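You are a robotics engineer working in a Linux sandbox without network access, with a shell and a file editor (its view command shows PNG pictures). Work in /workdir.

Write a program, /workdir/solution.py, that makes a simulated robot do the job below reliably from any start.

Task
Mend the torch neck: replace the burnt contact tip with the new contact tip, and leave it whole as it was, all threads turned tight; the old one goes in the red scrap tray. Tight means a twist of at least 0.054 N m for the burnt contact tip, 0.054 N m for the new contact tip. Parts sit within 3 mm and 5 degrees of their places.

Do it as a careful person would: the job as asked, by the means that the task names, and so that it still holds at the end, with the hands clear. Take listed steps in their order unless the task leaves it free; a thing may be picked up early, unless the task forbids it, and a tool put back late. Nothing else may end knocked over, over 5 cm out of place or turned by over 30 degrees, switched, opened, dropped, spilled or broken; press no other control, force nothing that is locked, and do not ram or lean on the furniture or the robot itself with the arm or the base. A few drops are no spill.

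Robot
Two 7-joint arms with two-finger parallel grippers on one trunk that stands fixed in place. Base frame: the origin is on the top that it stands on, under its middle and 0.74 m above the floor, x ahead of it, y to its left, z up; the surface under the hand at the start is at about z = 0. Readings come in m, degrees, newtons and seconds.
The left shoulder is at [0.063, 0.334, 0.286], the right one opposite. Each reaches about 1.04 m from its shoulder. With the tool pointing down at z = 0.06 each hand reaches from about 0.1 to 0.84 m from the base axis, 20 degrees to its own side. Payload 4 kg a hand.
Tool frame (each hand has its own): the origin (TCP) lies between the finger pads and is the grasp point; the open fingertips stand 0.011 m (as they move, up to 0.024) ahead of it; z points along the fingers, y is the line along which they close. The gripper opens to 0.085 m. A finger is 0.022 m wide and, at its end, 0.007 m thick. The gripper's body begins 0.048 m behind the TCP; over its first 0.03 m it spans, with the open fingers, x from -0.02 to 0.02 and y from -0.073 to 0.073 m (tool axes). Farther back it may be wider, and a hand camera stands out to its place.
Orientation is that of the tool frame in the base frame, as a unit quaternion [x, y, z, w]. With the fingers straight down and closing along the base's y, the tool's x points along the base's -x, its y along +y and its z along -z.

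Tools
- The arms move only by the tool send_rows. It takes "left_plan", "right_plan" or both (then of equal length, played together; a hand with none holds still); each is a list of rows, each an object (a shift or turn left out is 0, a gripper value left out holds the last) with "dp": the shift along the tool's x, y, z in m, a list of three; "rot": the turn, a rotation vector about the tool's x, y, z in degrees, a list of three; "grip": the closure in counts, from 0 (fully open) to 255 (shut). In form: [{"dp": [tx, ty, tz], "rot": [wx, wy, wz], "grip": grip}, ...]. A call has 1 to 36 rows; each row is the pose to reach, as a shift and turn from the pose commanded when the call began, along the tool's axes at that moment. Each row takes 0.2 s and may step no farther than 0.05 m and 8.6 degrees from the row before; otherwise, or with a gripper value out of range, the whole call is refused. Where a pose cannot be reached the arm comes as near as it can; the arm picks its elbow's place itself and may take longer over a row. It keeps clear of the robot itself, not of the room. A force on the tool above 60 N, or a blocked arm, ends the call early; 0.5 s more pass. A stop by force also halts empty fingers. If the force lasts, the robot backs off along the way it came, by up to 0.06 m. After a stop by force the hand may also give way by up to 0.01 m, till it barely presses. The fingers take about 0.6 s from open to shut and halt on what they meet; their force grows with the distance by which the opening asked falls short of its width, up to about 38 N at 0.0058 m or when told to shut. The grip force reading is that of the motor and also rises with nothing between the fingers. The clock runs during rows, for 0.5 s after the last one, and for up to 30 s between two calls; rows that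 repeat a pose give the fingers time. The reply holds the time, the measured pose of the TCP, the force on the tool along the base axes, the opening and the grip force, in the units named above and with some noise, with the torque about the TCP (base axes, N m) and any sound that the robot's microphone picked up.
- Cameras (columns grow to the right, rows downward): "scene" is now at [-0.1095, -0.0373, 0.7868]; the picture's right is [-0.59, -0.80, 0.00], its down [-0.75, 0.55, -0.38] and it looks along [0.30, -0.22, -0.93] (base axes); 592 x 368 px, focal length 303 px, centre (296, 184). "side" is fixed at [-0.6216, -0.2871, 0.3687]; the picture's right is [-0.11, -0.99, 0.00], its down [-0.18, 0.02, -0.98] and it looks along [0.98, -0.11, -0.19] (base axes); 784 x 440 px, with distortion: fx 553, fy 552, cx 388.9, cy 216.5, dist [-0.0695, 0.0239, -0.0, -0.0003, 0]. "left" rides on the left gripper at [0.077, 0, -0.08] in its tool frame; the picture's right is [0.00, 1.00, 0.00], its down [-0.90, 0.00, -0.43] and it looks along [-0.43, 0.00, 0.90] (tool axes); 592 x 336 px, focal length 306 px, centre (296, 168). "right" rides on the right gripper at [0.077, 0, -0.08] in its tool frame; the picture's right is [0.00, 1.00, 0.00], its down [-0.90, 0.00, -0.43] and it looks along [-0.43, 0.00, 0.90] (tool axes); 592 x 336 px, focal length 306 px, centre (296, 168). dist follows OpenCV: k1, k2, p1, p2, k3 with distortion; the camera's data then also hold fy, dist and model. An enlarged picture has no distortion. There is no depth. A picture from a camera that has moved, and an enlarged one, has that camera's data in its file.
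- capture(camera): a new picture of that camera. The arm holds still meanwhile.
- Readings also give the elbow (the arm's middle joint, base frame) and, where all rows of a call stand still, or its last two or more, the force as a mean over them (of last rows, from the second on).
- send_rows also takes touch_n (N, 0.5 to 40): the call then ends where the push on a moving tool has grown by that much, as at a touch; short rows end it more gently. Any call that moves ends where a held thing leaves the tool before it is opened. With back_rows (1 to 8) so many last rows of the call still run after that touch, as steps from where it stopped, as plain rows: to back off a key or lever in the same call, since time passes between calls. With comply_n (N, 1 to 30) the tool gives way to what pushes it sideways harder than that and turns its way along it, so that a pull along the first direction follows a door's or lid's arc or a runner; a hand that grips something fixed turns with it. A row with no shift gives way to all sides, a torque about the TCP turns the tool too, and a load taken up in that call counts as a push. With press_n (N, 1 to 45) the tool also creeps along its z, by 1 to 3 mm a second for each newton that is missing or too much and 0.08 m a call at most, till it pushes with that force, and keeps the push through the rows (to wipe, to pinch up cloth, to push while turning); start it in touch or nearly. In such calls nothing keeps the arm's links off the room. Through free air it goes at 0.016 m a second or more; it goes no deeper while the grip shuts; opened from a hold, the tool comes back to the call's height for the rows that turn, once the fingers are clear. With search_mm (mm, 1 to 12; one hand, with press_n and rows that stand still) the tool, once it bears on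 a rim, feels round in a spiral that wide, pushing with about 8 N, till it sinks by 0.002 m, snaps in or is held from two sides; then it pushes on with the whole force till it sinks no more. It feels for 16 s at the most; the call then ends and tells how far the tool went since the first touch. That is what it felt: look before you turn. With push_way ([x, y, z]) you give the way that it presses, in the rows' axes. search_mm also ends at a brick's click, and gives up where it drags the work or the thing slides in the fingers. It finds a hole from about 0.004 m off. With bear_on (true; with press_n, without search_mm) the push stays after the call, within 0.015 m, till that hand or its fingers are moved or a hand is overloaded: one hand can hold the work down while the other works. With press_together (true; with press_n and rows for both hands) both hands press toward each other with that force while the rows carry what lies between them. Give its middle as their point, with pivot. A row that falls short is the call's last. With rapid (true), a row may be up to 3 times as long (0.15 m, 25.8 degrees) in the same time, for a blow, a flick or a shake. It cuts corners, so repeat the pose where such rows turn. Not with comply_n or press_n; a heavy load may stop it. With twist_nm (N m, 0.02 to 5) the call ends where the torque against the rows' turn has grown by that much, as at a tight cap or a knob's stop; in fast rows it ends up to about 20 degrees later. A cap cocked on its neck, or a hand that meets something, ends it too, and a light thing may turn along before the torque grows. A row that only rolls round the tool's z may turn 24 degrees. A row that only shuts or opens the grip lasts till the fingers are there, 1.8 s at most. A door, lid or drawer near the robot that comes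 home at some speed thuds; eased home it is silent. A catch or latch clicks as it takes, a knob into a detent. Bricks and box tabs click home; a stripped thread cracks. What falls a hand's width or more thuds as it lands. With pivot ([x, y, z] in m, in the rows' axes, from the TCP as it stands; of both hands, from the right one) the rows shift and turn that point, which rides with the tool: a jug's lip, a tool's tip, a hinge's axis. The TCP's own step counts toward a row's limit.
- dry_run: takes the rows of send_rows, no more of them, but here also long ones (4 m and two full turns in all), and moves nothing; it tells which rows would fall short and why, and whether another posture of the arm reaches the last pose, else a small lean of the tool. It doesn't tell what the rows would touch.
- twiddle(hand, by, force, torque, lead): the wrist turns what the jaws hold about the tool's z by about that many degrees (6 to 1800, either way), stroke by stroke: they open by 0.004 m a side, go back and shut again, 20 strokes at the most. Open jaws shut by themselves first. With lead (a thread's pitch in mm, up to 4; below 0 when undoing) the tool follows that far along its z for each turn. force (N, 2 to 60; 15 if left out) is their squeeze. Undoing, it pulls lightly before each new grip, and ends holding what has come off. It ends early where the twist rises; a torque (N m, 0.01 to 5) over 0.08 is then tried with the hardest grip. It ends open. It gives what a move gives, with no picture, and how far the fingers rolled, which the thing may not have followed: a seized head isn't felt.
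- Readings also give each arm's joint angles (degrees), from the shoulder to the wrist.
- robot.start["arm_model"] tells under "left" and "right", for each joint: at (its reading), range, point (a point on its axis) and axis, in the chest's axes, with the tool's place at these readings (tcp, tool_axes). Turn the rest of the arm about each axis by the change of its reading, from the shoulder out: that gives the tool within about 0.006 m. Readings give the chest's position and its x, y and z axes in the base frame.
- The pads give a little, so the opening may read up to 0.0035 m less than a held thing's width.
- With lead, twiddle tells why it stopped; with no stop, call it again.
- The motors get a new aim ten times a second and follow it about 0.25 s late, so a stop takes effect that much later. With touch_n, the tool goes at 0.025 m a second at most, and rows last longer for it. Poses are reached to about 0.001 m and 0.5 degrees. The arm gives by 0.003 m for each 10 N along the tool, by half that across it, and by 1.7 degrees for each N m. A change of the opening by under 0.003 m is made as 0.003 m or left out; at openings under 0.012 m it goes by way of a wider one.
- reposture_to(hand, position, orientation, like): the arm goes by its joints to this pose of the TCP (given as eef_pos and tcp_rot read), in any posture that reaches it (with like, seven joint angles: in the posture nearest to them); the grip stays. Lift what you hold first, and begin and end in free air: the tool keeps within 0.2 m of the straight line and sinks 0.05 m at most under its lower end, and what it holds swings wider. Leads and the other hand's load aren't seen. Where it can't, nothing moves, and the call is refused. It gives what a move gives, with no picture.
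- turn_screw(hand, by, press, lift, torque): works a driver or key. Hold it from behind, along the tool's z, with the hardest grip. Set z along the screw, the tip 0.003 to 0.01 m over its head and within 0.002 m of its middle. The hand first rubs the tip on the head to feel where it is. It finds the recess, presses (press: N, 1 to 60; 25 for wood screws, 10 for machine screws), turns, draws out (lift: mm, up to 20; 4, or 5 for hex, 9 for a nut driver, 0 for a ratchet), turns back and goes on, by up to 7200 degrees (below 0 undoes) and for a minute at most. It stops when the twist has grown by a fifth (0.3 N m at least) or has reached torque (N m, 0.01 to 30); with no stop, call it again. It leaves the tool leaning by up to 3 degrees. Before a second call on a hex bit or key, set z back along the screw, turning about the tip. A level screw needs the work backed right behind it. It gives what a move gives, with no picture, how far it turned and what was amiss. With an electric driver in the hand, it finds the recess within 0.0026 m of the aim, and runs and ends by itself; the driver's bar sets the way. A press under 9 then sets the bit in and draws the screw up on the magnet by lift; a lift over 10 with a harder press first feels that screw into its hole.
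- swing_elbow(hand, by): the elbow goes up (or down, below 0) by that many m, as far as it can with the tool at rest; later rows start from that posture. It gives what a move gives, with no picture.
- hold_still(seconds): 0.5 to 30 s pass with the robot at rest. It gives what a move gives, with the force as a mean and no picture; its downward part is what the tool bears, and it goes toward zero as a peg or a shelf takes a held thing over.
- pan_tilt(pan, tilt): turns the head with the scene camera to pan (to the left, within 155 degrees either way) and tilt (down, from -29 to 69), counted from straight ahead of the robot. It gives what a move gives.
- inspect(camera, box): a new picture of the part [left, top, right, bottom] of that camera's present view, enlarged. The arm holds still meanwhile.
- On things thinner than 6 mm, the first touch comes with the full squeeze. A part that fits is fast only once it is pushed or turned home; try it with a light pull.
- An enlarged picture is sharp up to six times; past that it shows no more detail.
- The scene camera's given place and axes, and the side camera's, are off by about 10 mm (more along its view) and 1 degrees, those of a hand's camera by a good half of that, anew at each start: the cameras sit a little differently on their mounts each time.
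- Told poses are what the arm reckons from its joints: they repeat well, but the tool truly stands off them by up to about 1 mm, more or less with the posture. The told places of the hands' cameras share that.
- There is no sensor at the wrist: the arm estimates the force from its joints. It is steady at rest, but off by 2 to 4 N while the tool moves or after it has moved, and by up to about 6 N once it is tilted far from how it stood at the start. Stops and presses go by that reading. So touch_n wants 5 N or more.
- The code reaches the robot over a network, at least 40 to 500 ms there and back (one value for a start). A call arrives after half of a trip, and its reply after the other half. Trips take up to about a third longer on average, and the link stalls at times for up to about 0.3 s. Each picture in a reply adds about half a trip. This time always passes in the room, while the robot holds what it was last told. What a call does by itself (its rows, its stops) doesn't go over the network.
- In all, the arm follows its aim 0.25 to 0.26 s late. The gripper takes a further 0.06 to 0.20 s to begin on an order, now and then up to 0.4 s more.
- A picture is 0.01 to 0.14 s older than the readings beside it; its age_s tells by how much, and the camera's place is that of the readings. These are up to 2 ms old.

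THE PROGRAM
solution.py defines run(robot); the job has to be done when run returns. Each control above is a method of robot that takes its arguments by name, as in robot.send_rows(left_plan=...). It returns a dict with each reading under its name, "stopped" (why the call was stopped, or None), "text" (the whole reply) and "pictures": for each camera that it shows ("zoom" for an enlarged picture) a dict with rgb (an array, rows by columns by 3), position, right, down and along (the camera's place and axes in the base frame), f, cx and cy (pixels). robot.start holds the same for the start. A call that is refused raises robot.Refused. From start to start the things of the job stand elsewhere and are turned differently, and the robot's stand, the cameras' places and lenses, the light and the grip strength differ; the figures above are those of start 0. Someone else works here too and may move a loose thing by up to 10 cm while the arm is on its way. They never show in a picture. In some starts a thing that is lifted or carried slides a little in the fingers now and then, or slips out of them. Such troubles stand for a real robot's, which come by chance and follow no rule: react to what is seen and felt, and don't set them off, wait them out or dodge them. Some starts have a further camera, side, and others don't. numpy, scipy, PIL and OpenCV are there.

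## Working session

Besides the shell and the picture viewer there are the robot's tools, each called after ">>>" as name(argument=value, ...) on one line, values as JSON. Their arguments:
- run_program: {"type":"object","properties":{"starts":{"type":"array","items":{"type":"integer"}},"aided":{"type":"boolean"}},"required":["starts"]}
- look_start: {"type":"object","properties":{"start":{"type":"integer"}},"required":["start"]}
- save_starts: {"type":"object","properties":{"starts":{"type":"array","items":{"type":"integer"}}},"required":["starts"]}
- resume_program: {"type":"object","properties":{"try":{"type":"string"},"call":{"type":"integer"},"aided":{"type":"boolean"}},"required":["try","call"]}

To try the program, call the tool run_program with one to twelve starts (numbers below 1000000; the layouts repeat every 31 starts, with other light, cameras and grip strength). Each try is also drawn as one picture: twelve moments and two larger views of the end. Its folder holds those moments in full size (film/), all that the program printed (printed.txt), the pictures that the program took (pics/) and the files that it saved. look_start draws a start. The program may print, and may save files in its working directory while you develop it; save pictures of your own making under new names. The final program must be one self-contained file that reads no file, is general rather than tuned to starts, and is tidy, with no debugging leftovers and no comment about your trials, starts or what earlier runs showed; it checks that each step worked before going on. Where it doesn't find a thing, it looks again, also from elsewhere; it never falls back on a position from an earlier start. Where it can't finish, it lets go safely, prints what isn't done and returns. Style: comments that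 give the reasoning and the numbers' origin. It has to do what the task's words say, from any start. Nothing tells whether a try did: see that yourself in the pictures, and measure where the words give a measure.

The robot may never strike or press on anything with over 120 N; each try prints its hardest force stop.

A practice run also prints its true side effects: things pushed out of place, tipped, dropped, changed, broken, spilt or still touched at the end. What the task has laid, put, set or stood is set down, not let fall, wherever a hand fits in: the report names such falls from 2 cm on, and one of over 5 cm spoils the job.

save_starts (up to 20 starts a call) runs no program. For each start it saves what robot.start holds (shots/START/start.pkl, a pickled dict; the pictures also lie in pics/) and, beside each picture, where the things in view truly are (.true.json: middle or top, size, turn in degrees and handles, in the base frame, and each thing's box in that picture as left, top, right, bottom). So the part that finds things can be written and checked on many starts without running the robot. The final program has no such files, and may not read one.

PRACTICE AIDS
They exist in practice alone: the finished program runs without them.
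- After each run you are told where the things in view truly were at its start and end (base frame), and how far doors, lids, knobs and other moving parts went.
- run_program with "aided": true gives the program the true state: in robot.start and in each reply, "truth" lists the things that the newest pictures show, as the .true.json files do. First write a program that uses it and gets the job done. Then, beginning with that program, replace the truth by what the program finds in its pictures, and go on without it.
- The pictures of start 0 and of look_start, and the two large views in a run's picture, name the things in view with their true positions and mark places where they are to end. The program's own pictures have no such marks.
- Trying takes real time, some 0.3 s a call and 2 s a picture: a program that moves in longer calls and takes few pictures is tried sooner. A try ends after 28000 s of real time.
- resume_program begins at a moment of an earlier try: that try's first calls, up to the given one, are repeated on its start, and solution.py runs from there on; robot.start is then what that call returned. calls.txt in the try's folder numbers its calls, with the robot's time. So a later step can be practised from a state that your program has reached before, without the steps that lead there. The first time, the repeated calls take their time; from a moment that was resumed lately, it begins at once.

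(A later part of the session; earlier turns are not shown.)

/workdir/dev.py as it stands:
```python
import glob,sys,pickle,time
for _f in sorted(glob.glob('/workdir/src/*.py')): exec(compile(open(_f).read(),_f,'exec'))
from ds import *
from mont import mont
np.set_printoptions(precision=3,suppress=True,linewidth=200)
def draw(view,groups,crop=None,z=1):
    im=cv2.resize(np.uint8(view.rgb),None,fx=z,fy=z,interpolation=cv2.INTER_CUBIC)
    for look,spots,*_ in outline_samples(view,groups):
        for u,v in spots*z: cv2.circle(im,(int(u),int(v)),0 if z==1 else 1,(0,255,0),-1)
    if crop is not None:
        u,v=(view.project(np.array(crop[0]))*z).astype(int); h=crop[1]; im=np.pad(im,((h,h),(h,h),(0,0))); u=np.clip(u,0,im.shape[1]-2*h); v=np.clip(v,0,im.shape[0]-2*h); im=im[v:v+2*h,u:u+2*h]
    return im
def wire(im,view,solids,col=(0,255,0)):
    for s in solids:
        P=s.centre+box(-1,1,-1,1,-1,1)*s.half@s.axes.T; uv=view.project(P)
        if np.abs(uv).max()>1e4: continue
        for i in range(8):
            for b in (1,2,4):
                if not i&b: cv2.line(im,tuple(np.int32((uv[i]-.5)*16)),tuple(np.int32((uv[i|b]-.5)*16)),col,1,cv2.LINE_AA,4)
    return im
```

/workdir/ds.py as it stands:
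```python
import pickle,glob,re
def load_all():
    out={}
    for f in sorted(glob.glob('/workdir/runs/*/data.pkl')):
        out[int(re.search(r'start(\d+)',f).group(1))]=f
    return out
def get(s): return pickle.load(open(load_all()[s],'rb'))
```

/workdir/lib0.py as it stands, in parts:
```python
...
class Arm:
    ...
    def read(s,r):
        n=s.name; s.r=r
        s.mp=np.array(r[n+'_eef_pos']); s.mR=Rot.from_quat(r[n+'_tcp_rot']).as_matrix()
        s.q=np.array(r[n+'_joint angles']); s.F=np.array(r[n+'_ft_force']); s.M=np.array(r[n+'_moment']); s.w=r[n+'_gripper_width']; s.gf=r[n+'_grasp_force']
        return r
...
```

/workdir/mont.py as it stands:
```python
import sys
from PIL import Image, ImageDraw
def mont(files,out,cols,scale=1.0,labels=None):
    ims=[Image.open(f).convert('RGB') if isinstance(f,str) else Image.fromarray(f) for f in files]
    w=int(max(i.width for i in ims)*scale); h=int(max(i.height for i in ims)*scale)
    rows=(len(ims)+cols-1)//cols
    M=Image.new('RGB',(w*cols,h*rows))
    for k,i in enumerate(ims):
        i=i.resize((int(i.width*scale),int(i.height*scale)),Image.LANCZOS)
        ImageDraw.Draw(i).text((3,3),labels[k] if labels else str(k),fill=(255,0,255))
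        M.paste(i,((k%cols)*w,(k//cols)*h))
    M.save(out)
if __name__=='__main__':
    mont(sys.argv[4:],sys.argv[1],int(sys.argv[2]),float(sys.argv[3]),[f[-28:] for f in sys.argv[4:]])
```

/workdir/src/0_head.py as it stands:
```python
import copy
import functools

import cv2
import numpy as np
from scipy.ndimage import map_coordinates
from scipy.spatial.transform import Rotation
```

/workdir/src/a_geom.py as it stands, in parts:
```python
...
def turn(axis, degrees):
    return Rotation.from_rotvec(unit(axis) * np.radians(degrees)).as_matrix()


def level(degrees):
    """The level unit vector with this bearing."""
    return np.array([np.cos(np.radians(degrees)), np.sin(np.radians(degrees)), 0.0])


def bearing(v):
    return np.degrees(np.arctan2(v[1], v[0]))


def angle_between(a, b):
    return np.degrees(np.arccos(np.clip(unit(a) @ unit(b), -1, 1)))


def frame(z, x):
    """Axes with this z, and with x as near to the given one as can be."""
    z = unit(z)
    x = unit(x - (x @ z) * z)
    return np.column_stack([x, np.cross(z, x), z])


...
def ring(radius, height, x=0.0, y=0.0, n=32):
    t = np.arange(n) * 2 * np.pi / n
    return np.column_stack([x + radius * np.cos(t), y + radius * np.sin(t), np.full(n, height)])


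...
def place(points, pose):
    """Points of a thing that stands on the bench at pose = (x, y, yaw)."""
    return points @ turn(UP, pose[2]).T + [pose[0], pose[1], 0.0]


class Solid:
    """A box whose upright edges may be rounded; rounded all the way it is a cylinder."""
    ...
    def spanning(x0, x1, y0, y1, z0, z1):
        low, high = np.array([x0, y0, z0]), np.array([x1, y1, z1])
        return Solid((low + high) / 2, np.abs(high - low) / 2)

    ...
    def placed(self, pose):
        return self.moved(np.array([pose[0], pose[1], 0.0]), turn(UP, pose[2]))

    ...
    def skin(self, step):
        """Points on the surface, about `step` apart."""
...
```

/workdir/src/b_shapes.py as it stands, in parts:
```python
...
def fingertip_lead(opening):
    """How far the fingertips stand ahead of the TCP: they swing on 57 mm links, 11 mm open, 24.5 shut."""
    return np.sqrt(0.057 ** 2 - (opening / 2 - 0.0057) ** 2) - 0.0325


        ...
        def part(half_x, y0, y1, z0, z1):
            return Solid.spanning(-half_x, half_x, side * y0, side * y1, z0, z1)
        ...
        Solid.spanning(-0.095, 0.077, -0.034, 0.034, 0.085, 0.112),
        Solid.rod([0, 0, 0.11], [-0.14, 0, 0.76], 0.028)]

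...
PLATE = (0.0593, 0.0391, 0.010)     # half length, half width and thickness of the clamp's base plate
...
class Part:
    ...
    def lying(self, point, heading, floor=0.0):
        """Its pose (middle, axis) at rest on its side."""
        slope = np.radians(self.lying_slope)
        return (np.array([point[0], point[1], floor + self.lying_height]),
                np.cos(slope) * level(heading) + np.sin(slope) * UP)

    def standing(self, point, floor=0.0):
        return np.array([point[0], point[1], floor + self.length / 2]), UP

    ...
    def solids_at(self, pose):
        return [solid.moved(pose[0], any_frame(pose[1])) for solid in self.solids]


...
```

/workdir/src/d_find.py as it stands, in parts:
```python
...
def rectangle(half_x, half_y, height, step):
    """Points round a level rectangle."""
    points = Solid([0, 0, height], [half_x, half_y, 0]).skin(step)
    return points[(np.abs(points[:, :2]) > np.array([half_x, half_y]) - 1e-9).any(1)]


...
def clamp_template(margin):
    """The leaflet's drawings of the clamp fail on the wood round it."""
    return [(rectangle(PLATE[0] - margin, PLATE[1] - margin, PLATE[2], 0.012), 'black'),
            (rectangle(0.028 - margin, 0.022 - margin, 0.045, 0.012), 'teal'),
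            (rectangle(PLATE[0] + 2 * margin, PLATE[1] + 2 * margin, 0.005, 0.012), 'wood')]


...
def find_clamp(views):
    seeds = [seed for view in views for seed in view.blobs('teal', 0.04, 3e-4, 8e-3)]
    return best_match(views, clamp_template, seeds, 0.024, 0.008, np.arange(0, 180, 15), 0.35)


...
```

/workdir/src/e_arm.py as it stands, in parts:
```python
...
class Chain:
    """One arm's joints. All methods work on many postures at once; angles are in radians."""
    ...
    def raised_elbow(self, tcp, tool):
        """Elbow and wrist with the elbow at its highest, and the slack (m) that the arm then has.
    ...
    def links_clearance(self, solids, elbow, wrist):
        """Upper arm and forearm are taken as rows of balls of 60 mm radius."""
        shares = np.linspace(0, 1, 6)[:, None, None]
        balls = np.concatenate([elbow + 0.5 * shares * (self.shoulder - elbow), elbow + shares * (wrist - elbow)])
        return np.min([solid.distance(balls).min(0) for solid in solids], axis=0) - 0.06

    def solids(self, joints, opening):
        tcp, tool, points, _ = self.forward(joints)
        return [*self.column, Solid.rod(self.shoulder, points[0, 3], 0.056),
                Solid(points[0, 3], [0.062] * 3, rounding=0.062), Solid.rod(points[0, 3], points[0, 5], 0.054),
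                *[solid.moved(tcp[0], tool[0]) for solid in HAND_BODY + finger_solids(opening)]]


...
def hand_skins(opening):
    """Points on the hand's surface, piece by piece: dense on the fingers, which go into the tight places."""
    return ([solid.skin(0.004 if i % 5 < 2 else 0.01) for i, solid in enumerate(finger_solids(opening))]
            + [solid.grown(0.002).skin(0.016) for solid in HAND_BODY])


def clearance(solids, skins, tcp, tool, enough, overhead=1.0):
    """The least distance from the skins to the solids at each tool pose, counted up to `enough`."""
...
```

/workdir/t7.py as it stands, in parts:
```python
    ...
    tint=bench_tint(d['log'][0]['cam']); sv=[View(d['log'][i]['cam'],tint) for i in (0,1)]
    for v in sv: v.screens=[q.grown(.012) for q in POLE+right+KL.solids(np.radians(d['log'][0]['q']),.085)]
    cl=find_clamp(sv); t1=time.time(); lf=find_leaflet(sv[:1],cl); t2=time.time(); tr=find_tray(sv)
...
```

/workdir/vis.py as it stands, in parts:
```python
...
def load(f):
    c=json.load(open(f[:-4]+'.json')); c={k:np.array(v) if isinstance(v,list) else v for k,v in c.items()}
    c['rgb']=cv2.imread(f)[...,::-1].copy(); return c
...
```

View /workdir/v/a.png

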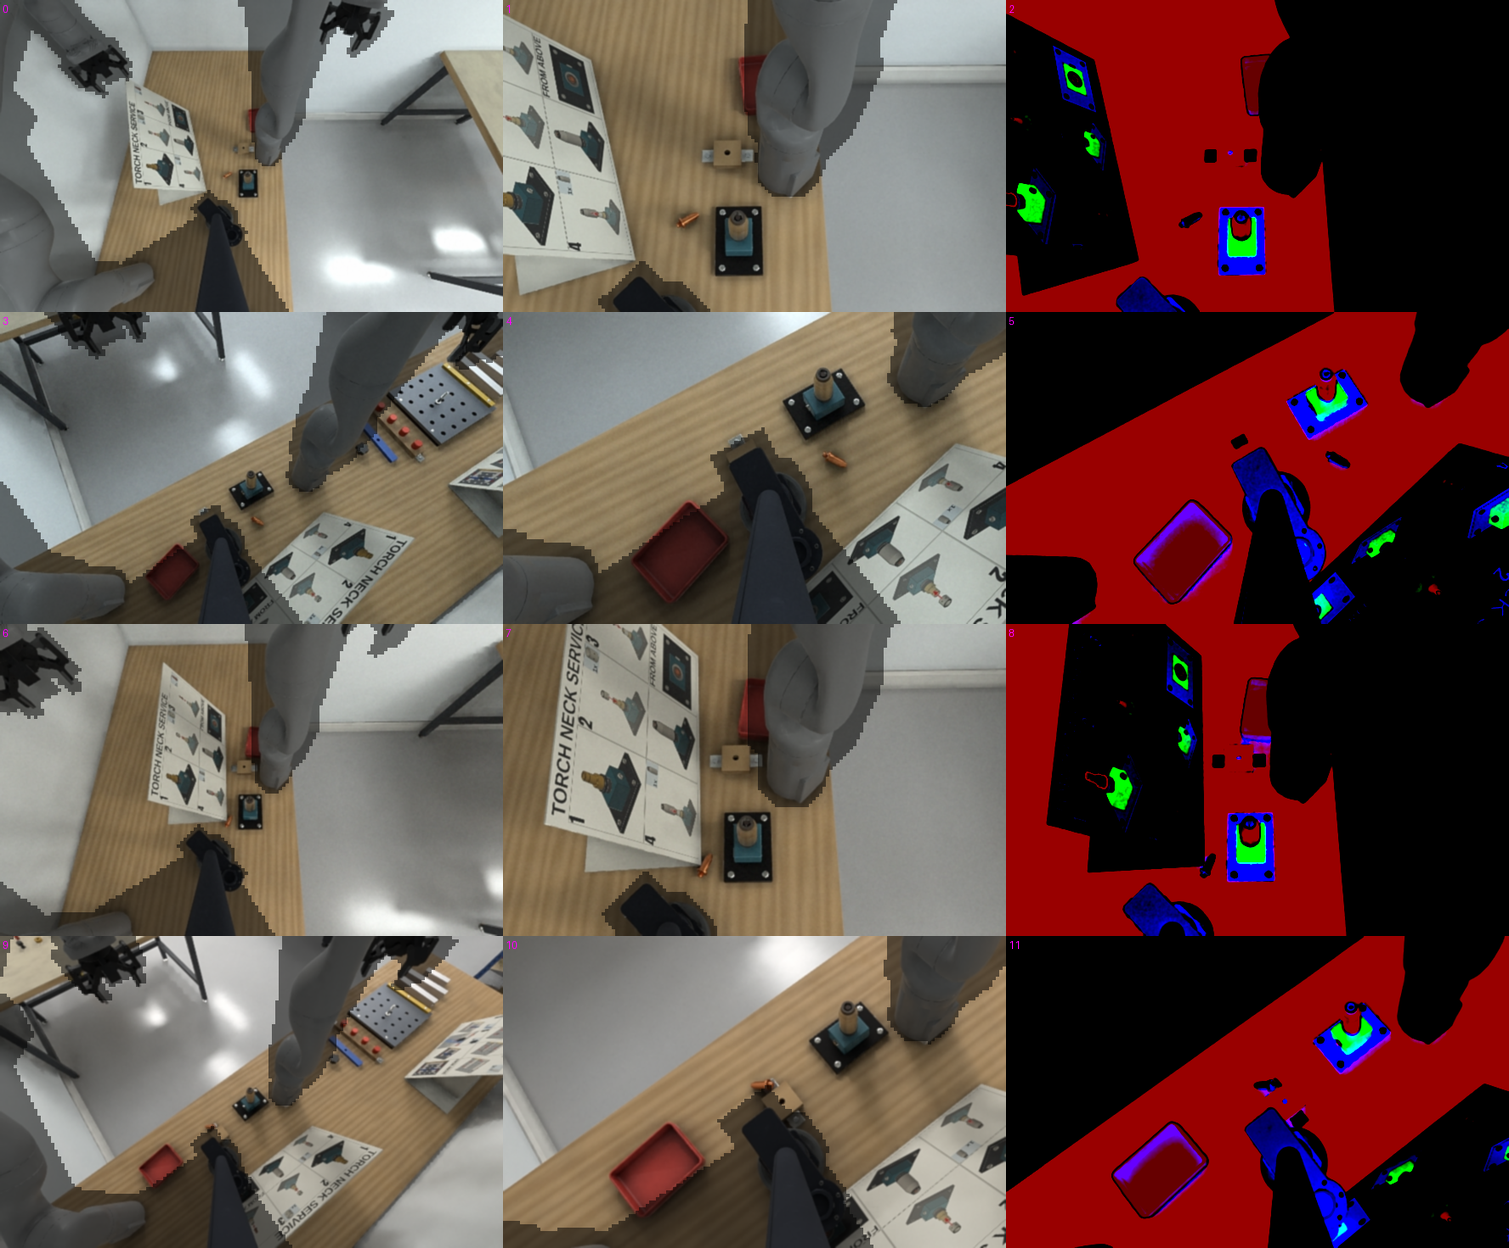

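```bash
cd /workdir && python3 - <<'E'
s=open('/workdir/src/b_shapes.py').read()
s=s.replace('''        Solid.rod([0, 0, 0.11], [-0.14, 0, 0.76], 0.028)]''','''        Solid.rod([0, 0, 0.11], [-0.075, 0, 0.46], 0.024)]
HEAD = [Solid.rod([-0.075, 0, 0.46], [-0.14, 0, 0.76], 0.03), Solid([-0.14, 0, 0.82], [0.1, 0.1, 0.08], rounding=0.1)]''')
open('/workdir/src/b_shapes.py','w').write(s)
s=open('/workdir/src/d_find.py').read()
s=s.replace("np.arange(0, 180, 15), 0.35)","np.arange(0, 180, 15), 0.25)")
s=s.replace('''    return [(rectangle(PLATE[0] - margin, PLATE[1] - margin, PLATE[2], 0.012), 'black'),
            (rectangle(0.028 - margin, 0.022 - margin, 0.045, 0.012), 'teal'),
            (rectangle(PLATE[0] + 2 * margin, PLATE[1] + 2 * margin, 0.005, 0.012), 'wood')]''','''    return [(rectangle(PLATE[0] - margin - 0.002, PLATE[1] - margin - 0.002, PLATE[2], 0.012), 'black'),
            (rectangle(0.026 - margin, 0.02 - margin, 0.04, 0.012), 'teal'),
            (rectangle(PLATE[0] + 2 * margin, PLATE[1] + 2 * margin, 0.005, 0.012), 'wood')]''')
open('/workdir/src/d_find.py','w').write(s)
E
sed -i 's/grown(.012)/grown(.006)/' t7.py; timeout 570 python3 t7.py
```

```text
31 clamp [3 7 0] leaf [ 1 -2  0] [-1  4  0] 0.47 tray None [3 6 0] holder [160.  21.  90.] [0.2 0.1 0.6 0.1]
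32 clamp [-8  0  0] leaf [ 35 -11 -11] [23 -3 -6] 0.42 tray [-9  0 -1] [-2  0  1] holder [159.  20.  92.] [0.2 0.1 0.6 0. ]
33 clamp [ 9 18  0] leaf [ 8 14  0] [-33  19  -1] 0.36 tray [ 9 21  2] [-2  0  0] holder [159.  19.  89.] [0.2 0.1 0.5 0.1]
34 clamp [ 8 -6  0] leaf [ 1 -9  1] [-3  0 -1] 0.52 tray [14 -2  0] [ 1 -1  0] holder [160.  20.  90.] [0.2 0.1 0.5 0. ]
35 clamp [14 14  0] leaf [28  0 -6] [ 6 -4 -2] 0.54 tray [12 20  1] [1 1 3] holder [160.  18.  92.] [0.2 0.1 0.5 0.1]
36 clamp [ 0 -6  0] leaf [-33  -1  -3] [-36 -20 -13] 0.28 tray [10 -9  1] [ 3  1 -3] holder [160.  20.  90.] [0.2 0.1 0.6 0.1]
37 clamp [ 5 20  0] leaf None None 0.07 tray [ 7 11  0] [3 2 0] holder [158.  17.  91.] [0.2 0.1 0.5 0. ]
38 clamp [-4 10  0] leaf [-10   9   0] [-4  3 -2] 0.53 tray [-2 10  0] [0 1 0] holder [160.  21.  90.] [0.2 0.1 0.6 0.1]
39 clamp [-3  1  0] leaf [-6  0 -2] [-6  4 -2] 0.54 tray None [2 4 0] holder [160.  19.  90.] [0.2 0.1 0.6 0. ]
40 clamp [  5 -14   0] leaf [ 11 -30   1] [-5  7  0] 0.47 tray None [1 4 1] holder [160.  21.  90.] [0.2 0.1 0.5 0. ]
41 clamp [-16  -4   0] leaf [ 116 -643  138] [ 116 -681  128] 0.22 tray [-16  -7  -1] [-1  3 -1] holder [160.  22.  91.] [0.2 0.1 0.5 0.1]
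42 clamp [-13 -25   0] leaf [  2 -29  -4] [ 1 -2  0] 0.46 tray [-15 -30   0] [-2  6  3] holder [158.  19.  90.] [0.2 0.1 0.5 0.1]
43 clamp [-11  11   0] leaf [ 139 -568  132] [ 102 -588  134] 0.06 tray [-12   6   2] [ 0 -2  0] holder [157.  19.  92.] [0.2 0.1 0.5 0.1]
44 clamp [12  6  0] leaf [ 0  7 -4] [-4  2 -2] 0.53 tray [15 -1 -1] [ 2 -2  1] holder [161.  19.  90.] [0.2 0.1 0.5 0. ]
45 clamp [ 2 -6  0] leaf [-16   5  -1] [-2 -1  0] 0.52 tray None [ 0  2 -2] holder [159.  20.  90.] [0.2 0.1 0.5 0.1]
46 clamp [10  2  0] leaf [ 1  4 -2] [-4 -1 -1] 0.56 tray [15 -4  1] [ 3 -8  0] holder [161.  18.  89.] [0.2 0.1 0.5 0.1]
47 clamp [ 7  7 -2] leaf [ 0  8 -3] [-4  2 -1] 0.52 tray None [ 1  1 -2] holder [160.  20.  91.] [0.2 0.1 0.5 0. ]
48 clamp [-10  -7   0] leaf [-15  -5   0] [-1  0  0] 0.55 tray [-6 -8 -1] [ 7 -5 -2] holder [160.  19.  90.] [0.2 0.1 0.5 0.1]
49 clamp [ 1 -6  0] leaf [  7 -11   1] [12  3  3] 0.42 tray [  0 -13   1] [3 0 1] holder [159.  18.  90.] [0.2 0.1 0.5 0. ]
50 clamp [-2 -8  0] leaf [-7 -3  0] [-5 -1  0] 0.49 tray None [3 4 0] holder [161.  19.  90.] [0.2 0.1 0.6 0.1]
51 clamp [18  7  0] leaf [11  4 -1] [-1  0 -1] 0.38 tray [18  1  0] [-1 -2  0] holder [160.  18.  90.] [0.2 0.1 0.5 0. ]
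52 clamp [ -5 -24   0] leaf [-11 -21   1] [1 0 0] 0.45 tray None [ 1  1 -1] holder [161.  18.  89.] [0.2 0.1 0.7 0.1]
53 clamp [  1 -15   0] leaf [ 189 -524  162] [ 208 -570  169] 0.19 tray [-7  0  0] [ 2 -2 -2] holder [159.  18.  91.] [0.3 0.1 0.6 0.1]
54 clamp [-13  -3   0] leaf [-17  -8  -1] [ 5 -3  1] 0.46 tray None None holder [159.  22.  90.] [0.2 0.1 0.6 0.1]
55 clamp [ -5 -10  -2] leaf [  6 -12  -2] [-1  1  0] 0.47 tray [-6 -7 -1] [-1  0 -1] holder [159.  19.  91.] [0.2 0.1 0.6 0. ]
56 clamp [6 3 0] leaf [13 -5 -2] [ 1 -1 -1] 0.39 tray [4 8 0] [  6 -13  -2] holder [159.  17.  90.] [0.2 0.1 0.6 0.1]
58 clamp [3 6 0] leaf [14  9 -1] [1 1 0] 0.42 tray [13  2  0] [2 2 0] holder [159.  18.  90.] [0.2 0.1 0.6 0. ]
59 clamp [-11   5   2] leaf [19 -1 -3] [3 4 2] 0.45 tray [-20  -4   2] [ 2  6 -1] holder [159.  18.  90.] [0.2 0.1 0.6 0. ]
60 clamp [-9 16  0] leaf [-19   2   4] [-4  1 -1] 0.54 tray [-16  26   0] [-1  1  0] holder [161.  20.  90.] [0.2 0.1 0.5 0. ]
61 clamp [-15  21   0] leaf [  91 -477  144] [ 134 -516  145] 0.14 tray [-20  31   1] [1 5 1] holder [160.  19.  90.] [0.2 0.1 0.5 0. ]
```

```bash
cd /workdir && cat > src/f_hold.py <<'E'


# ---------------------------------------------------------------- ways to hold a part

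@dataclasses.dataclass(eq=False)
class Hold:
    """The tool's pose in a part's frame, with the opening before and after the jaws shut."""
    tcp: np.ndarray
    tool: np.ndarray
    opening: float
    width: float
    grade: float        # how good a hold it is, in metres of room that it is worth

    @property
    def slant(self):
        """Degrees between the fingers and the part's axis; 0 is straight from its upper end."""
        return angle_between(-self.tool[:, 2], UP)


def side_hold(part, slant, dip, spare, flip=1):
    """Pads on the shank, as low as the collar allows. Their lowest corner reaches `dip` past the axis."""
    cos, sin = np.cos(np.radians(slant)), np.sin(np.radians(slant))
    tool = frame([-sin, 0, -cos], flip * np.array([cos, 0, -sin]))
    pad = Solid.spanning(-PAD_HALF_WIDTH, PAD_HALF_WIDTH, 0, 0, -PAD_LENGTH, 0).skin(0.0005) @ tool.T
    fingertip = np.array([-dip - pad[:, 0].min(), 0, 0])
    # Level with the pads a collar is 7 mm wide to each side; they keep 2.5 mm above it.
    fingertip[2] = part.shank[0] + 0.0025 - pad[np.abs(pad[:, 0] + fingertip[0]) < 0.0075, 2].min()
    pad += fingertip
    bearing_line = pad[(np.abs(pad[:, 0]) < 0.0004) & (pad[:, 2] < part.shank[1]), 2]
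    grade = 0.5 * min(np.ptp(bearing_line), 0.014) + 0.3 * min(spare, 0.007)
    return Hold(fingertip - fingertip_lead(part.width) * tool[:, 2], tool, round(part.width + 2 * spare, 3), part.width, grade)


def end_hold(part, aside, flip):
    """Pads on the two end faces, for a tip that lies too close along something for a finger to get between."""
    tool = frame([-1, 0, 0], np.array([0, flip, 0]))
    tcp = np.array([fingertip_lead(part.length) - 0.0025, aside, 0])
    return Hold(tcp, tool, part.length + 0.010, part.length, 0.002 - 0.2 * abs(aside))


def top_hold(part):
    return side_hold(part, 0, PAD_HALF_WIDTH, 0.008)


@functools.cache
def slanted_holds(part):
    """Holds that can both take a lying part off the bench and stand it upright: half the turn at each end."""
    rest = part.width / 2
    return [side_hold(part, slant, dip, spare) for slant in range(38, 66, 3)
            for dip in (rest - 0.0011, rest - 0.002) for spare in (0.007, 0.0045)]


@functools.cache
def lifting_holds(part):
    """Holds for a lying part that need only move it."""
    holds = [side_hold(part, slant, part.width / 2 - less, spare, flip) for slant in (55, 70, 84, 98, 112, 126)
             for less in (0.0015, 0.003) for spare in (0.007, 0.004) for flip in (1, -1)]
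    if part.length < 0.06:
        holds += [end_hold(part, aside, flip) for aside in (0, 0.003, -0.003, 0.006, -0.006) for flip in (1, -1)]
    return holds


def spun_frames(pose, step=15):
    """A turned part may be held from any side: all round if it is upright, else from near above."""
    if abs(pose[1][2]) > 0.9:
        return np.array([frame(pose[1], level(spin)) for spin in range(0, 360, step)])
    return np.array([turn(pose[1], spin) @ frame(pose[1], UP) for spin in (0, 6, -6, 12, -12, 20, -20, 30, -30)])


def tool_poses(hold, middles, frames):
    return middles + frames @ hold.tcp, frames @ hold.tool


def room(chain, solids, tcp, tool, openings, enough=0.012):
    """The least gap that hand and arm keep at each pose. Heights are known about three times as well as
    places, so a gap over something's top counts threefold."""
    elbow, wrist, slack = chain.raised_elbow(tcp, tool)
    least = np.minimum(np.minimum(0.5 * slack, chain.links_clearance(solids, elbow, wrist) - 0.005), enough)
    for opening in openings:
        open_cases = np.flatnonzero(least > 0)
        gaps = clearance(solids + chain.column, hand_skins(opening), tcp[open_cases], tool[open_cases], enough, 3.0)
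        least[open_cases] = np.minimum(least[open_cases], gaps)
    return least


def hold_room(chain, solids, hold, middles, frames, enough=0.012):
    return room(chain, solids, *tool_poses(hold, middles, frames), (hold.opening, hold.width), enough)
E
sed -i 's/^import copy/import copy\nimport dataclasses/' src/0_head.py
cat > t9.py <<'E'
from dev import *
tips=pickle.load(open('tips.pkl','rb'))
def world(s):
    d=get(s); th=d['truth']; st=pickle.load(open(f'shots/{s%31}/start.pkl','rb')); KL,KR=Chain(st,'left'),Chain(st,'right')
    T=th['torch nozzle']; cl=np.array([*T['centre'][:2],T['yaw']]); ho=[*(place(np.array([.16,.02,0]),cl)[:2]),cl[2]+90]
    S=[BENCH]+POLE+HEAD+KR.solids(np.radians([-90,-5,0,95,0,90,0]),.085)+[q.placed(cl) for q in CLAMP+NECK]+[q.placed(ho) for q in HOLDER]
    S+=[q.placed([*th['scrap']['top'][:2],th['scrap']['yaw']]) for q in TRAY]
    if 'leaflet' in th:
        L=th['leaflet']; S+=[q.placed([*(np.array(L['centre'])-.0965*level(L['yaw']+90))[:2],L['yaw']]) for q in LEAFLET]
    return KL,S,cl,th
if __name__=='__main__':
  for h in slanted_holds(NEW_TIP)[::4]+lifting_holds(NEW_TIP)[:48:8]+[top_hold(NEW_TIP),top_hold(NOZZLE)]: print(round(h.slant),h.tcp*1e3,h.opening,round(h.grade*1e3,1))
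  for s in sorted(load_all()):
    t=time.time(); K,S,cl,th=world(s); c,a=tips[s]; c=c.copy(); 
    if th['new contact tip']['tilt']==98: c,a=NEW_TIP.lying(c,bearing(a),round(c[2]-.008,2))
    goal=NEW_TIP.standing(cl,TIP_LOOSE); F=spun_frames(goal,10); P=spun_frames((c,a))
    neck=[hold_room(K,S,h,goal[0],F,.03) for h in slanted_holds(NEW_TIP)[::4]]
    S2=S+NOZZLE.solids_at(NOZZLE.standing(cl,NOZZLE_SEAT))
    pick=[hold_room(K,S,h,c,P).max() for h in slanted_holds(NEW_TIP)]
    def best(S):
        lift=[hold_room(K,S,h,c,P) for h in lifting_holds(NEW_TIP)]; r=np.array([l.max() for l in lift]); i=r[:48].argmax(); j=48+r[48:].argmax()
        return f'side {r[i]*1e3:.1f}@{lifting_holds(NEW_TIP)[i].slant:.0f}/{lift[i].argmax()} end {r[j]*1e3:.1f}/{lift[j].argmax()}'
    print(s,s%31,'neck',(np.max(neck,1)*1e3).astype(int),'az',np.argmax(neck,1)[[1,4,7]]*10,'pick',(np.reshape(pick,(-1,4)).max(1)*1e3).clip(-1,99).astype(int),best(S),'| nozzle on',best(S2),round(time.time()-t,1),flush=True)
E
timeout 570 python3 t9.py
```

```text
38 [18.701  0.    14.275] 0.026 7.4
41 [19.324  0.    14.297] 0.026 7.4
44 [19.881  0.    13.99 ] 0.026 7.4
47 [20.369  0.    14.027] 0.026 7.2
50 [20.787  0.    14.459] 0.026 7.4
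53 [21.135  0.    14.53 ] 0.026 7.6
56 [21.411  0.    15.019] 0.026 7.2
59 [21.614  0.    14.246] 0.026 7.5
62 [21.745  0.    13.414] 0.026 7.7
65 [21.802  0.    12.523] 0.026 8.1
55 [21.727  0.    14.443] 0.026 7.3
70 [22.133  0.    10.916] 0.026 8.9
84 [20.864  0.     5.701] 0.026 9.1
98 [21.141  0.     1.354] 0.026 9.1
112 [22.185  0.    -1.908] 0.026 9.1
126 [21.635  0.    -4.484] 0.026 7.3
0 [ 0.     0.    16.698] 0.028 9.1
0 [  0.      0.    -12.764] 0.046 9.1
31 0 neck [19 20 20 22 25 27 30 30 30 30] az [20  0  0] pick [-1 -1 -1 -1 -1 -1 -1 -1 -1 -1] side 12.0@98/0 end 5.0/0 | nozzle on side 12.0@98/0 end 5.0/0 0.9
32 1 neck [19 20 20 22 25 27 30 30 30 30] az [70  0  0] pick [-1 -1 -1 -1 -1 -1 -1 -1 -1 -1] side 12.0@98/2 end 3.5/2 | nozzle on side 12.0@98/2 end 3.5/2 0.9
33 2 neck [19 20 20 22 25 27 30 30 30 30] az [20  0  0] pick [-1 -1 -1 -1 -1 -1 -1 -1 -1 -1] side 1.5@126/4 end -1.5/3 | nozzle on side 1.5@126/4 end -1.5/3 0.8
34 3 neck [19 20 20 22 25 27 30 26 25 21] az [20  0  0] pick [-1 -1 -1 -1 -1 -1 -1 -1 -1 -1] side -0.0@84/3 end 1.0/1 | nozzle on side -0.0@84/3 end -1.8/5 0.8
35 4 neck [19 20 20 22 25 27 30 30 30 30] az [70  0  0] pick [-1 -1 -1 -1 -1 -1 -1 -1 -1  1] side 12.0@98/0 end 5.0/0 | nozzle on side 12.0@98/0 end 5.0/0 0.9
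36 5 neck [19 20 20 22 25 27 30 30 30 30] az [20  0  0] pick [-1  0 -1 -1 -1 -1 -1 -1 -1  0] side 3.4@112/3 end -1.4/7 | nozzle on side 0.3@112/0 end -1.4/7 0.9
37 6 neck [19 20 20 22 25 27 30 30 30 30] az [70  0  0] pick [-1 -1 -1 -1 -1 -1 -1 -1 -1  1] side 12.0@98/0 end 5.0/0 | nozzle on side 12.0@98/0 end 5.0/0 0.8
38 7 neck [19 20 20 22 25 27 30 30 30 21] az [20  0  0] pick [-1 -1 -1 -1 -1 -1 -1 -1 -1 -1] side 12.0@112/0 end -24.4/2 | nozzle on side 12.0@112/0 end -24.4/2 0.8
39 8 neck [19 20 20 22 25 27 30 30 30 29] az [20  0  0] pick [-1 -1 -1 -1 -1 -1 -1 -1 -1 -1] side 12.0@112/0 end -20.5/0 | nozzle on side 12.0@112/0 end -20.5/0 0.7
40 9 neck [19 20 20 22 25 27 30 30 30 30] az [20  0  0] pick [-1 -1 -1 -1 -1 -1 -1 -1 -1 -1] side 12.0@126/0 end -9.2/4 | nozzle on side 12.0@126/0 end -9.2/4 0.7
41 10 neck [19 20 20 22 25 27 30 30 30 30] az [20  0 10] pick [-1 -1 -1 -1 -1 -1 -1 -1 -1 -1] side 7.1@98/3 end 5.0/0 | nozzle on side 7.1@98/3 end 5.0/0 0.8
42 11 neck [19 20 20 22 25 27 30 30 30 30] az [70  0  0] pick [-1 -1 -1 -1 -1 -1  0  2  4  6] side 12.0@98/0 end 5.0/0 | nozzle on side 12.0@98/0 end 5.0/0 0.8
43 12 neck [19 20 20 22 25 27 30 30 30 30] az [70  0  0] pick [-1 -1 -1  0 -1 -1 -1 -1 -1 -1] side -2.0@98/5 end -0.6/1 | nozzle on side -2.0@98/5 end -0.6/1 0.8
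44 13 neck [19 20 20 22 25 27 30 30 30 21] az [20  0  0] pick [-1  0 -1 -1 -1 -1 -1 -1 -1  0] side 4.1@112/3 end -3.1/5 | nozzle on side -0.8@70/5 end -3.1/5 0.7
45 14 neck [19 20 20 19 16 18 20 14  8  5] az [  0 350 350] pick [-1 -1  0 -1 -1 -1 -1 -1  0 -1] side -0.3@84/3 end 5.0/0 | nozzle on side -0.3@84/3 end 5.0/0 0.8
46 15 neck [19 20 20 22 19 18 20 17  8  5] az [  0   0 350] pick [-1  0 -1 -1 -1 -1 -1 -1 -1 -1] side -0.3@98/0 end 2.7/1 | nozzle on side -0.3@98/0 end -0.1/4 0.7
47 16 neck [19 20 20 22 25 27 30 30 30 28] az [20  0  0] pick [-1 -1  0 -1 -1 -1 -1 -1 -1 -1] side -0.0@70/5 end -2.2/0 | nozzle on side -0.0@70/5 end -2.2/0 0.8
48 17 neck [19 20 20 22 25 27 30 30 25 21] az [20  0  0] pick [-1 -1 -1  0  0  0  1  1  1  1] side 4.4@70/2 end 2.9/0 | nozzle on side 3.7@70/2 end 2.1/0 0.8
49 18 neck [19 20 20 22 25 27 30 30 30 30] az [70  0  0] pick [-1  0 -1 -1 -1 -1 -1 -1 -1 -1] side 2.9@98/4 end 1.5/4 | nozzle on side 2.9@98/4 end 1.5/4 0.8
50 19 neck [19 20 20 22 25 27 30 30 30 24] az [20  0  0] pick [-1 -1 -1 -1 -1 -1 -1 -1 -1 -1] side 11.0@112/1 end -3.7/7 | nozzle on side 11.0@112/1 end -3.7/7 0.7
51 20 neck [19 20 20 22 25 27 30 30 30 30] az [20  0  0] pick [-1 -1 -1 -1 -1 -1 -1 -1 -1 -1] side 4.3@98/4 end -0.3/4 | nozzle on side -0.1@55/6 end -0.3/4 0.8
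52 21 neck [19 20 20 22 25 27 30 30 30 30] az [20  0  0] pick [-1 -1 -1 -1 -1 -1 -1 -1 -1 -1] side -0.0@126/4 end -0.4/8 | nozzle on side -0.0@126/4 end -0.4/8 0.8
53 22 neck [19 20 20 22 25 27 30 30 30 30] az [70  0 10] pick [4 5 5 5 5 5 5 5 5 5] side 5.9@55/0 end 5.0/0 | nozzle on side 5.9@55/0 end 5.0/0 0.9
54 23 neck [19 20 20 22 25 27 30 30 30 30] az [20  0  0] pick [-1 -1 -1 -1 -1 -1 -1 -1 -1 -1] side 5.2@84/6 end 0.6/2 | nozzle on side 1.4@98/6 end 0.5/2 0.8
55 24 neck [19 20 20 22 25 27 30 30 30 30] az [0 0 0] pick [-1 -1 -1 -1 -1 -1 -1 -1 -1 -1] side -2.0@70/4 end -0.5/0 | nozzle on side -2.0@70/4 end -0.5/0 0.8
56 25 neck [19 20 20 22 25 27 30 30 30 30] az [70  0  0] pick [-1 -1 -1 -1 -1 -1 -1 -1 -1 -1] side -0.1@70/4 end -1.5/2 | nozzle on side -0.1@70/4 end -2.1/1 0.8
58 27 neck [19 20 20 22 25 27 30 30 30 30] az [0 0 0] pick [0 0 0 0 0 0 0 0 0 0] side 0.9@70/1 end -0.3/6 | nozzle on side 0.9@70/1 end -0.3/6 0.9
59 28 neck [19 20 20 22 25 27 30 30 30 30] az [70  0 10] pick [-1 -1  5  4  5  6  6  7  6  5] side 6.9@55/0 end -1.2/4 | nozzle on side 6.9@55/0 end -1.2/4 1.0
60 29 neck [19 20 20 22 25 27 28 23 25 21] az [ 20   0 350] pick [-1 -1 -1 -1 -1 -1  2  5  5  5] side 5.9@84/0 end 5.0/0 | nozzle on side 5.9@84/0 end 5.0/0 0.8
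61 30 neck [19 20 20 22 25 27 30 30 30 30] az [70  0  0] pick [-1 -1 -1 -1 -1 -1 -1 -1 -1 -1] side 12.0@98/0 end -0.9/0 | nozzle on side 12.0@98/0 end -0.9/0 0.7
```

```bash
cd /workdir && cat > t10.py <<'E'
from t9 import *
part=NEW_TIP
def sample(kind,X,opening,F0,c):
    # X: slant, spin, askew, along, depth, aside
    n=len(X); slant,spin,askew=np.radians(X[:,:3].T)
    out=[]
    base=frame([-1,0,0],np.array([0,0,-1.]))
    R=(Rotation.from_rotvec(spin[:,None]*UP)*Rotation.from_rotvec(askew[:,None]*[1,0,0])*Rotation.from_rotvec((slant-np.pi/2)[:,None]*[0,1,0])).as_matrix()@(base if kind[0]=='s' else base@turn(UP,90))@turn(UP,kind[1])
    w=part.width if kind[0]=='s' else part.length
    tipc=X[:,3:6]  # fingertip centre in part frame
    tcp=tipc-fingertip_lead(w)*R[:,:,2]
    loc=lambda P:np.einsum('nmi,nij->nmj',P[None]-tipc[:,None],R)
    if kind[0]=='s':
        L=loc(np.array([[0,0,h] for h in np.arange(-.0103,.0131,.001)])); ins=(np.abs(L[...,0])<.010)&(L[...,2]<-.0012); ok=ins.sum(1)>=5
        C=loc(ring(.00925,-.0103,n=24)); ok&=~((np.abs(C[...,0])<.0125)&(C[...,2]<.0015)&(np.abs(C[...,1])>.005)).any(1)
    else:
        L=loc(np.array([[0,0,-.021],[0,0,.021]])); ok=((np.abs(L[...,0])<.0095)&(L[...,2]<-.001)).all(1)
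    S=loc(np.vstack([q.skin(.003) for q in part.solids])); near=(np.abs(S[...,0])<.013)&(S[...,2]<.004); spare=opening/2-(np.abs(S[...,1])*near).max(1)
    return c+tcp@F0.T,F0@R,np.where(ok,spare,-1),w
rng=np.random.default_rng(0)
for s in (33,34,36,43,44,45,46,47,48,49,51,52,54,55,56,58):
    t=time.time(); K,S,cl,th=world(s); c,a=tips[s]
    if th['new contact tip']['tilt']==98: c,a=NEW_TIP.lying(c,bearing(a),round(c[2]-.008,2))
    F0=frame(a,UP); res=[]
    for kind,opening in [((k,f),o) for k,os in (('s',(.019,.026)),('e',(.05,.058))) for f in (0,180) for o in os]:
        X=np.array([98,0,0,-.003,0,0])+rng.normal(size=(1500,6))*[25 if kind[0]=='s' else 10,18,12,.002,.003,.006]; best=None; sg=np.array([8,6,5,.001,.0015,.002])
        for it in range(5):
            p,R,sp,w=sample(kind,X,opening,F0,c); i=np.flatnonzero((sp>0)&(np.abs(X[:,2])<25))
            r=np.minimum(room(K,S,p[i],R[i],(opening,w)),sp[i]); o=np.argsort(-r)[:12]; top=X[i[o]]; best=(r[o[0]],kind,opening,top[0],p[i[o[0]]],R[i[o[0]]])
            X=np.vstack([top,np.repeat(top,25,0)+rng.normal(size=(25*len(top),6))*sg*.8**it])
        res.append(best)
    for k in 'se':
        b=max([r for r in res if r[1][0]==k],key=lambda r:r[0]); lim=[(i,round(1e3*clearance([q],hand_skins(b[2]),b[4][None],b[5][None],.01,3)[0],1)) for i,q in enumerate(S)]
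        print(s,b[1],b[2],round(b[0]*1e3,1),b[3][:3].round(),(b[3][3:]*1e3).round(1),[(i,float(l)) for i,l in lim if l<b[0]*1e3+1],round(time.time()-t))
print([(i,q.centre.round(2)) for i,q in enumerate(S)][:12],len(S))
E
timeout 570 python3 t10.py
```

```text
33 ('s', 0) 0.019 1.9 [124.  -5.  -1.] [ 1.4 -1.5  9.5] [(27, 2.0)] 1
33 ('e', 0) 0.058 -0.0 [100.  25.  12.] [-3.7 -4.6  8.3] [(0, -10.5), (35, -5.2), (36, 0.7)] 1
34 ('s', 180) 0.019 -0.0 [85. 10. -8.] [-4.8 -0.5  9. ] [(27, -0.2), (28, -3.4), (30, -10.6), (35, -5.2), (36, -2.6)] 2
34 ('e', 180) 0.058 5.2 [98.  9. -5.] [-5.1  6.6 -1.7] [(28, 5.5)] 2
36 ('s', 180) 0.026 5.7 [117.   2.   5.] [-0.1 -0.1 11.2] [(0, 6.1), (1, 5.7), (35, 6.3)] 1
36 ('e', 0) 0.058 4.3 [92. 33.  9.] [ 0.  -3.1 -2.2] [(1, 4.3)] 1
43 ('s', 180) 0.026 -0.0 [70.  5.  1.] [-2.6  1.5  7. ] [(0, 0.9), (2, -2.1), (37, -8.3), (38, -3.0)] 1
43 ('e', 180) 0.058 3.6 [ 93.   6. -19.] [-1.9 -1.2  2.1] [(2, 4.5)] 1
44 ('s', 0) 0.019 -0.0 [79.  5. -0.] [-5.5  1.   8.5] [(0, -3.7), (1, -5.4), (2, -5.8), (3, -6.2)] 1
44 ('e', 180) 0.058 -0.0 [96. -2. -5.] [-5.8  3.9 -3.4] [(1, -6.9), (2, -11.8), (27, -9.5), (28, 0.0), (32, -2.7)] 1
45 ('s', 180) 0.019 -0.0 [86. 18. -6.] [-2.9 -2.   5.1] [(0, -8.6), (28, 0.4), (35, -7.0), (36, -2.0), (44, -2.3)] 2
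45 ('e', 180) 0.058 6.9 [91. -4.  9.] [-1.2  1.9 -0.1] [] 2
46 ('s', 0) 0.026 5.2 [104.   3.  -4.] [-0.6 -0.  15.7] [(2, 5.2), (30, 5.8), (44, 5.6)] 2
46 ('e', 0) 0.058 5.8 [100.   7. -11.] [-3.8 -5.1  2.8] [(44, 5.9)] 2
47 ('s', 0) 0.026 4.9 [ 96.  -2. -10.] [-0.7  1.1 15.2] [(28, 5.2)] 2
47 ('e', 0) 0.05 1.4 [94. -1. 18.] [-2.5  2.5 -0.8] [(28, 2.3)] 2
48 ('s', 180) 0.026 4.8 [86. -3. -7.] [-1.9 -0.4  6.8] [(2, 5.3), (27, 4.8)] 2
48 ('e', 180) 0.058 7.2 [93. 13. 11.] [-1.7 -3.2 -0.2] [(35, 7.2)] 2
49 ('s', 0) 0.026 5.2 [ 96. -10.  -6.] [-1.3 -0.1  5.7] [] 2
49 ('e', 0) 0.058 4.2 [ 93. -15. -11.] [-3.1 -1.6 -2.4] [(37, 4.2)] 2
51 ('s', 0) 0.026 6.6 [101.  -7.   0.] [-0.7  0.4  5.7] [] 2
51 ('e', 0) 0.058 -0.0 [101.  -8.  15.] [-5.9  2.4  7.7] [(28, -3.2), (29, -6.8), (30, -12.0), (35, -5.9), (36, -0.6)] 2
52 ('s', 180) 0.026 -0.0 [ 71. -15.  -1.] [-3.8  5.2  2.3] [(0, -16.6), (6, -15.6), (37, -2.9)] 1
52 ('e', 0) 0.058 1.0 [ 93. -26.  -3.] [ 0.5  7.5 -6.2] [(6, 1.0), (37, 1.8)] 1
54 ('s', 180) 0.026 6.1 [ 90. -13.   0.] [-1.4 -0.3  3.2] [] 2
54 ('e', 0) 0.058 5.1 [ 90. -15. -17.] [-0.8  1.1 -2.3] [(28, 5.7)] 2
55 ('s', 180) 0.026 5.8 [96. -0.  7.] [-0.9 -0.6 17.3] [] 2
55 ('e', 180) 0.058 3.6 [ 94.  -4. -20.] [-3.1 -2.9 -2.5] [] 2
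56 ('s', 0) 0.026 -0.0 [86. 26.  5.] [-5.   3.1  5.2] [(27, -24.0), (28, -16.3), (29, -4.1), (30, -3.0), (35, -8.4)] 2
56 ('e', 180) 0.058 3.5 [97. -5. 17.] [-4.6 -3.3  1.2] [] 2
58 ('s', 180) 0.026 3.5 [ 89.   2. -15.] [-2.7  2.4 16.4] [(37, 3.8)] 1
58 ('e', 180) 0.058 -0.0 [ 91. -17.  -7.] [-1.8  0.8 -5.4] [(2, -2.9), (37, -5.7)] 1
[(0, array([ 0. ,  0. , -0.5])), (1, array([0.  , 0.  , 0.04])), (2, array([-0.01,  0.  ,  0.1 ])), (3, array([-0.04,  0.  ,  0.29])), (4, array([-0.11,  0.  ,  0.61])), (5, array([-0.14,  0.  ,  0.82])), (6, array([ 0.06, -0.33,  0.14])), (7, array([ 0.06, -0.33,  0.28])), (8, array([ 0.06, -0.31,  0.5 ])), (9, array([ 0.05, -0.29,  0.7 ])), (10, array([ 0.06, -0.45,  0.7 ])), (11, array([ 0.06, -0.61,  0.47]))] 46
```

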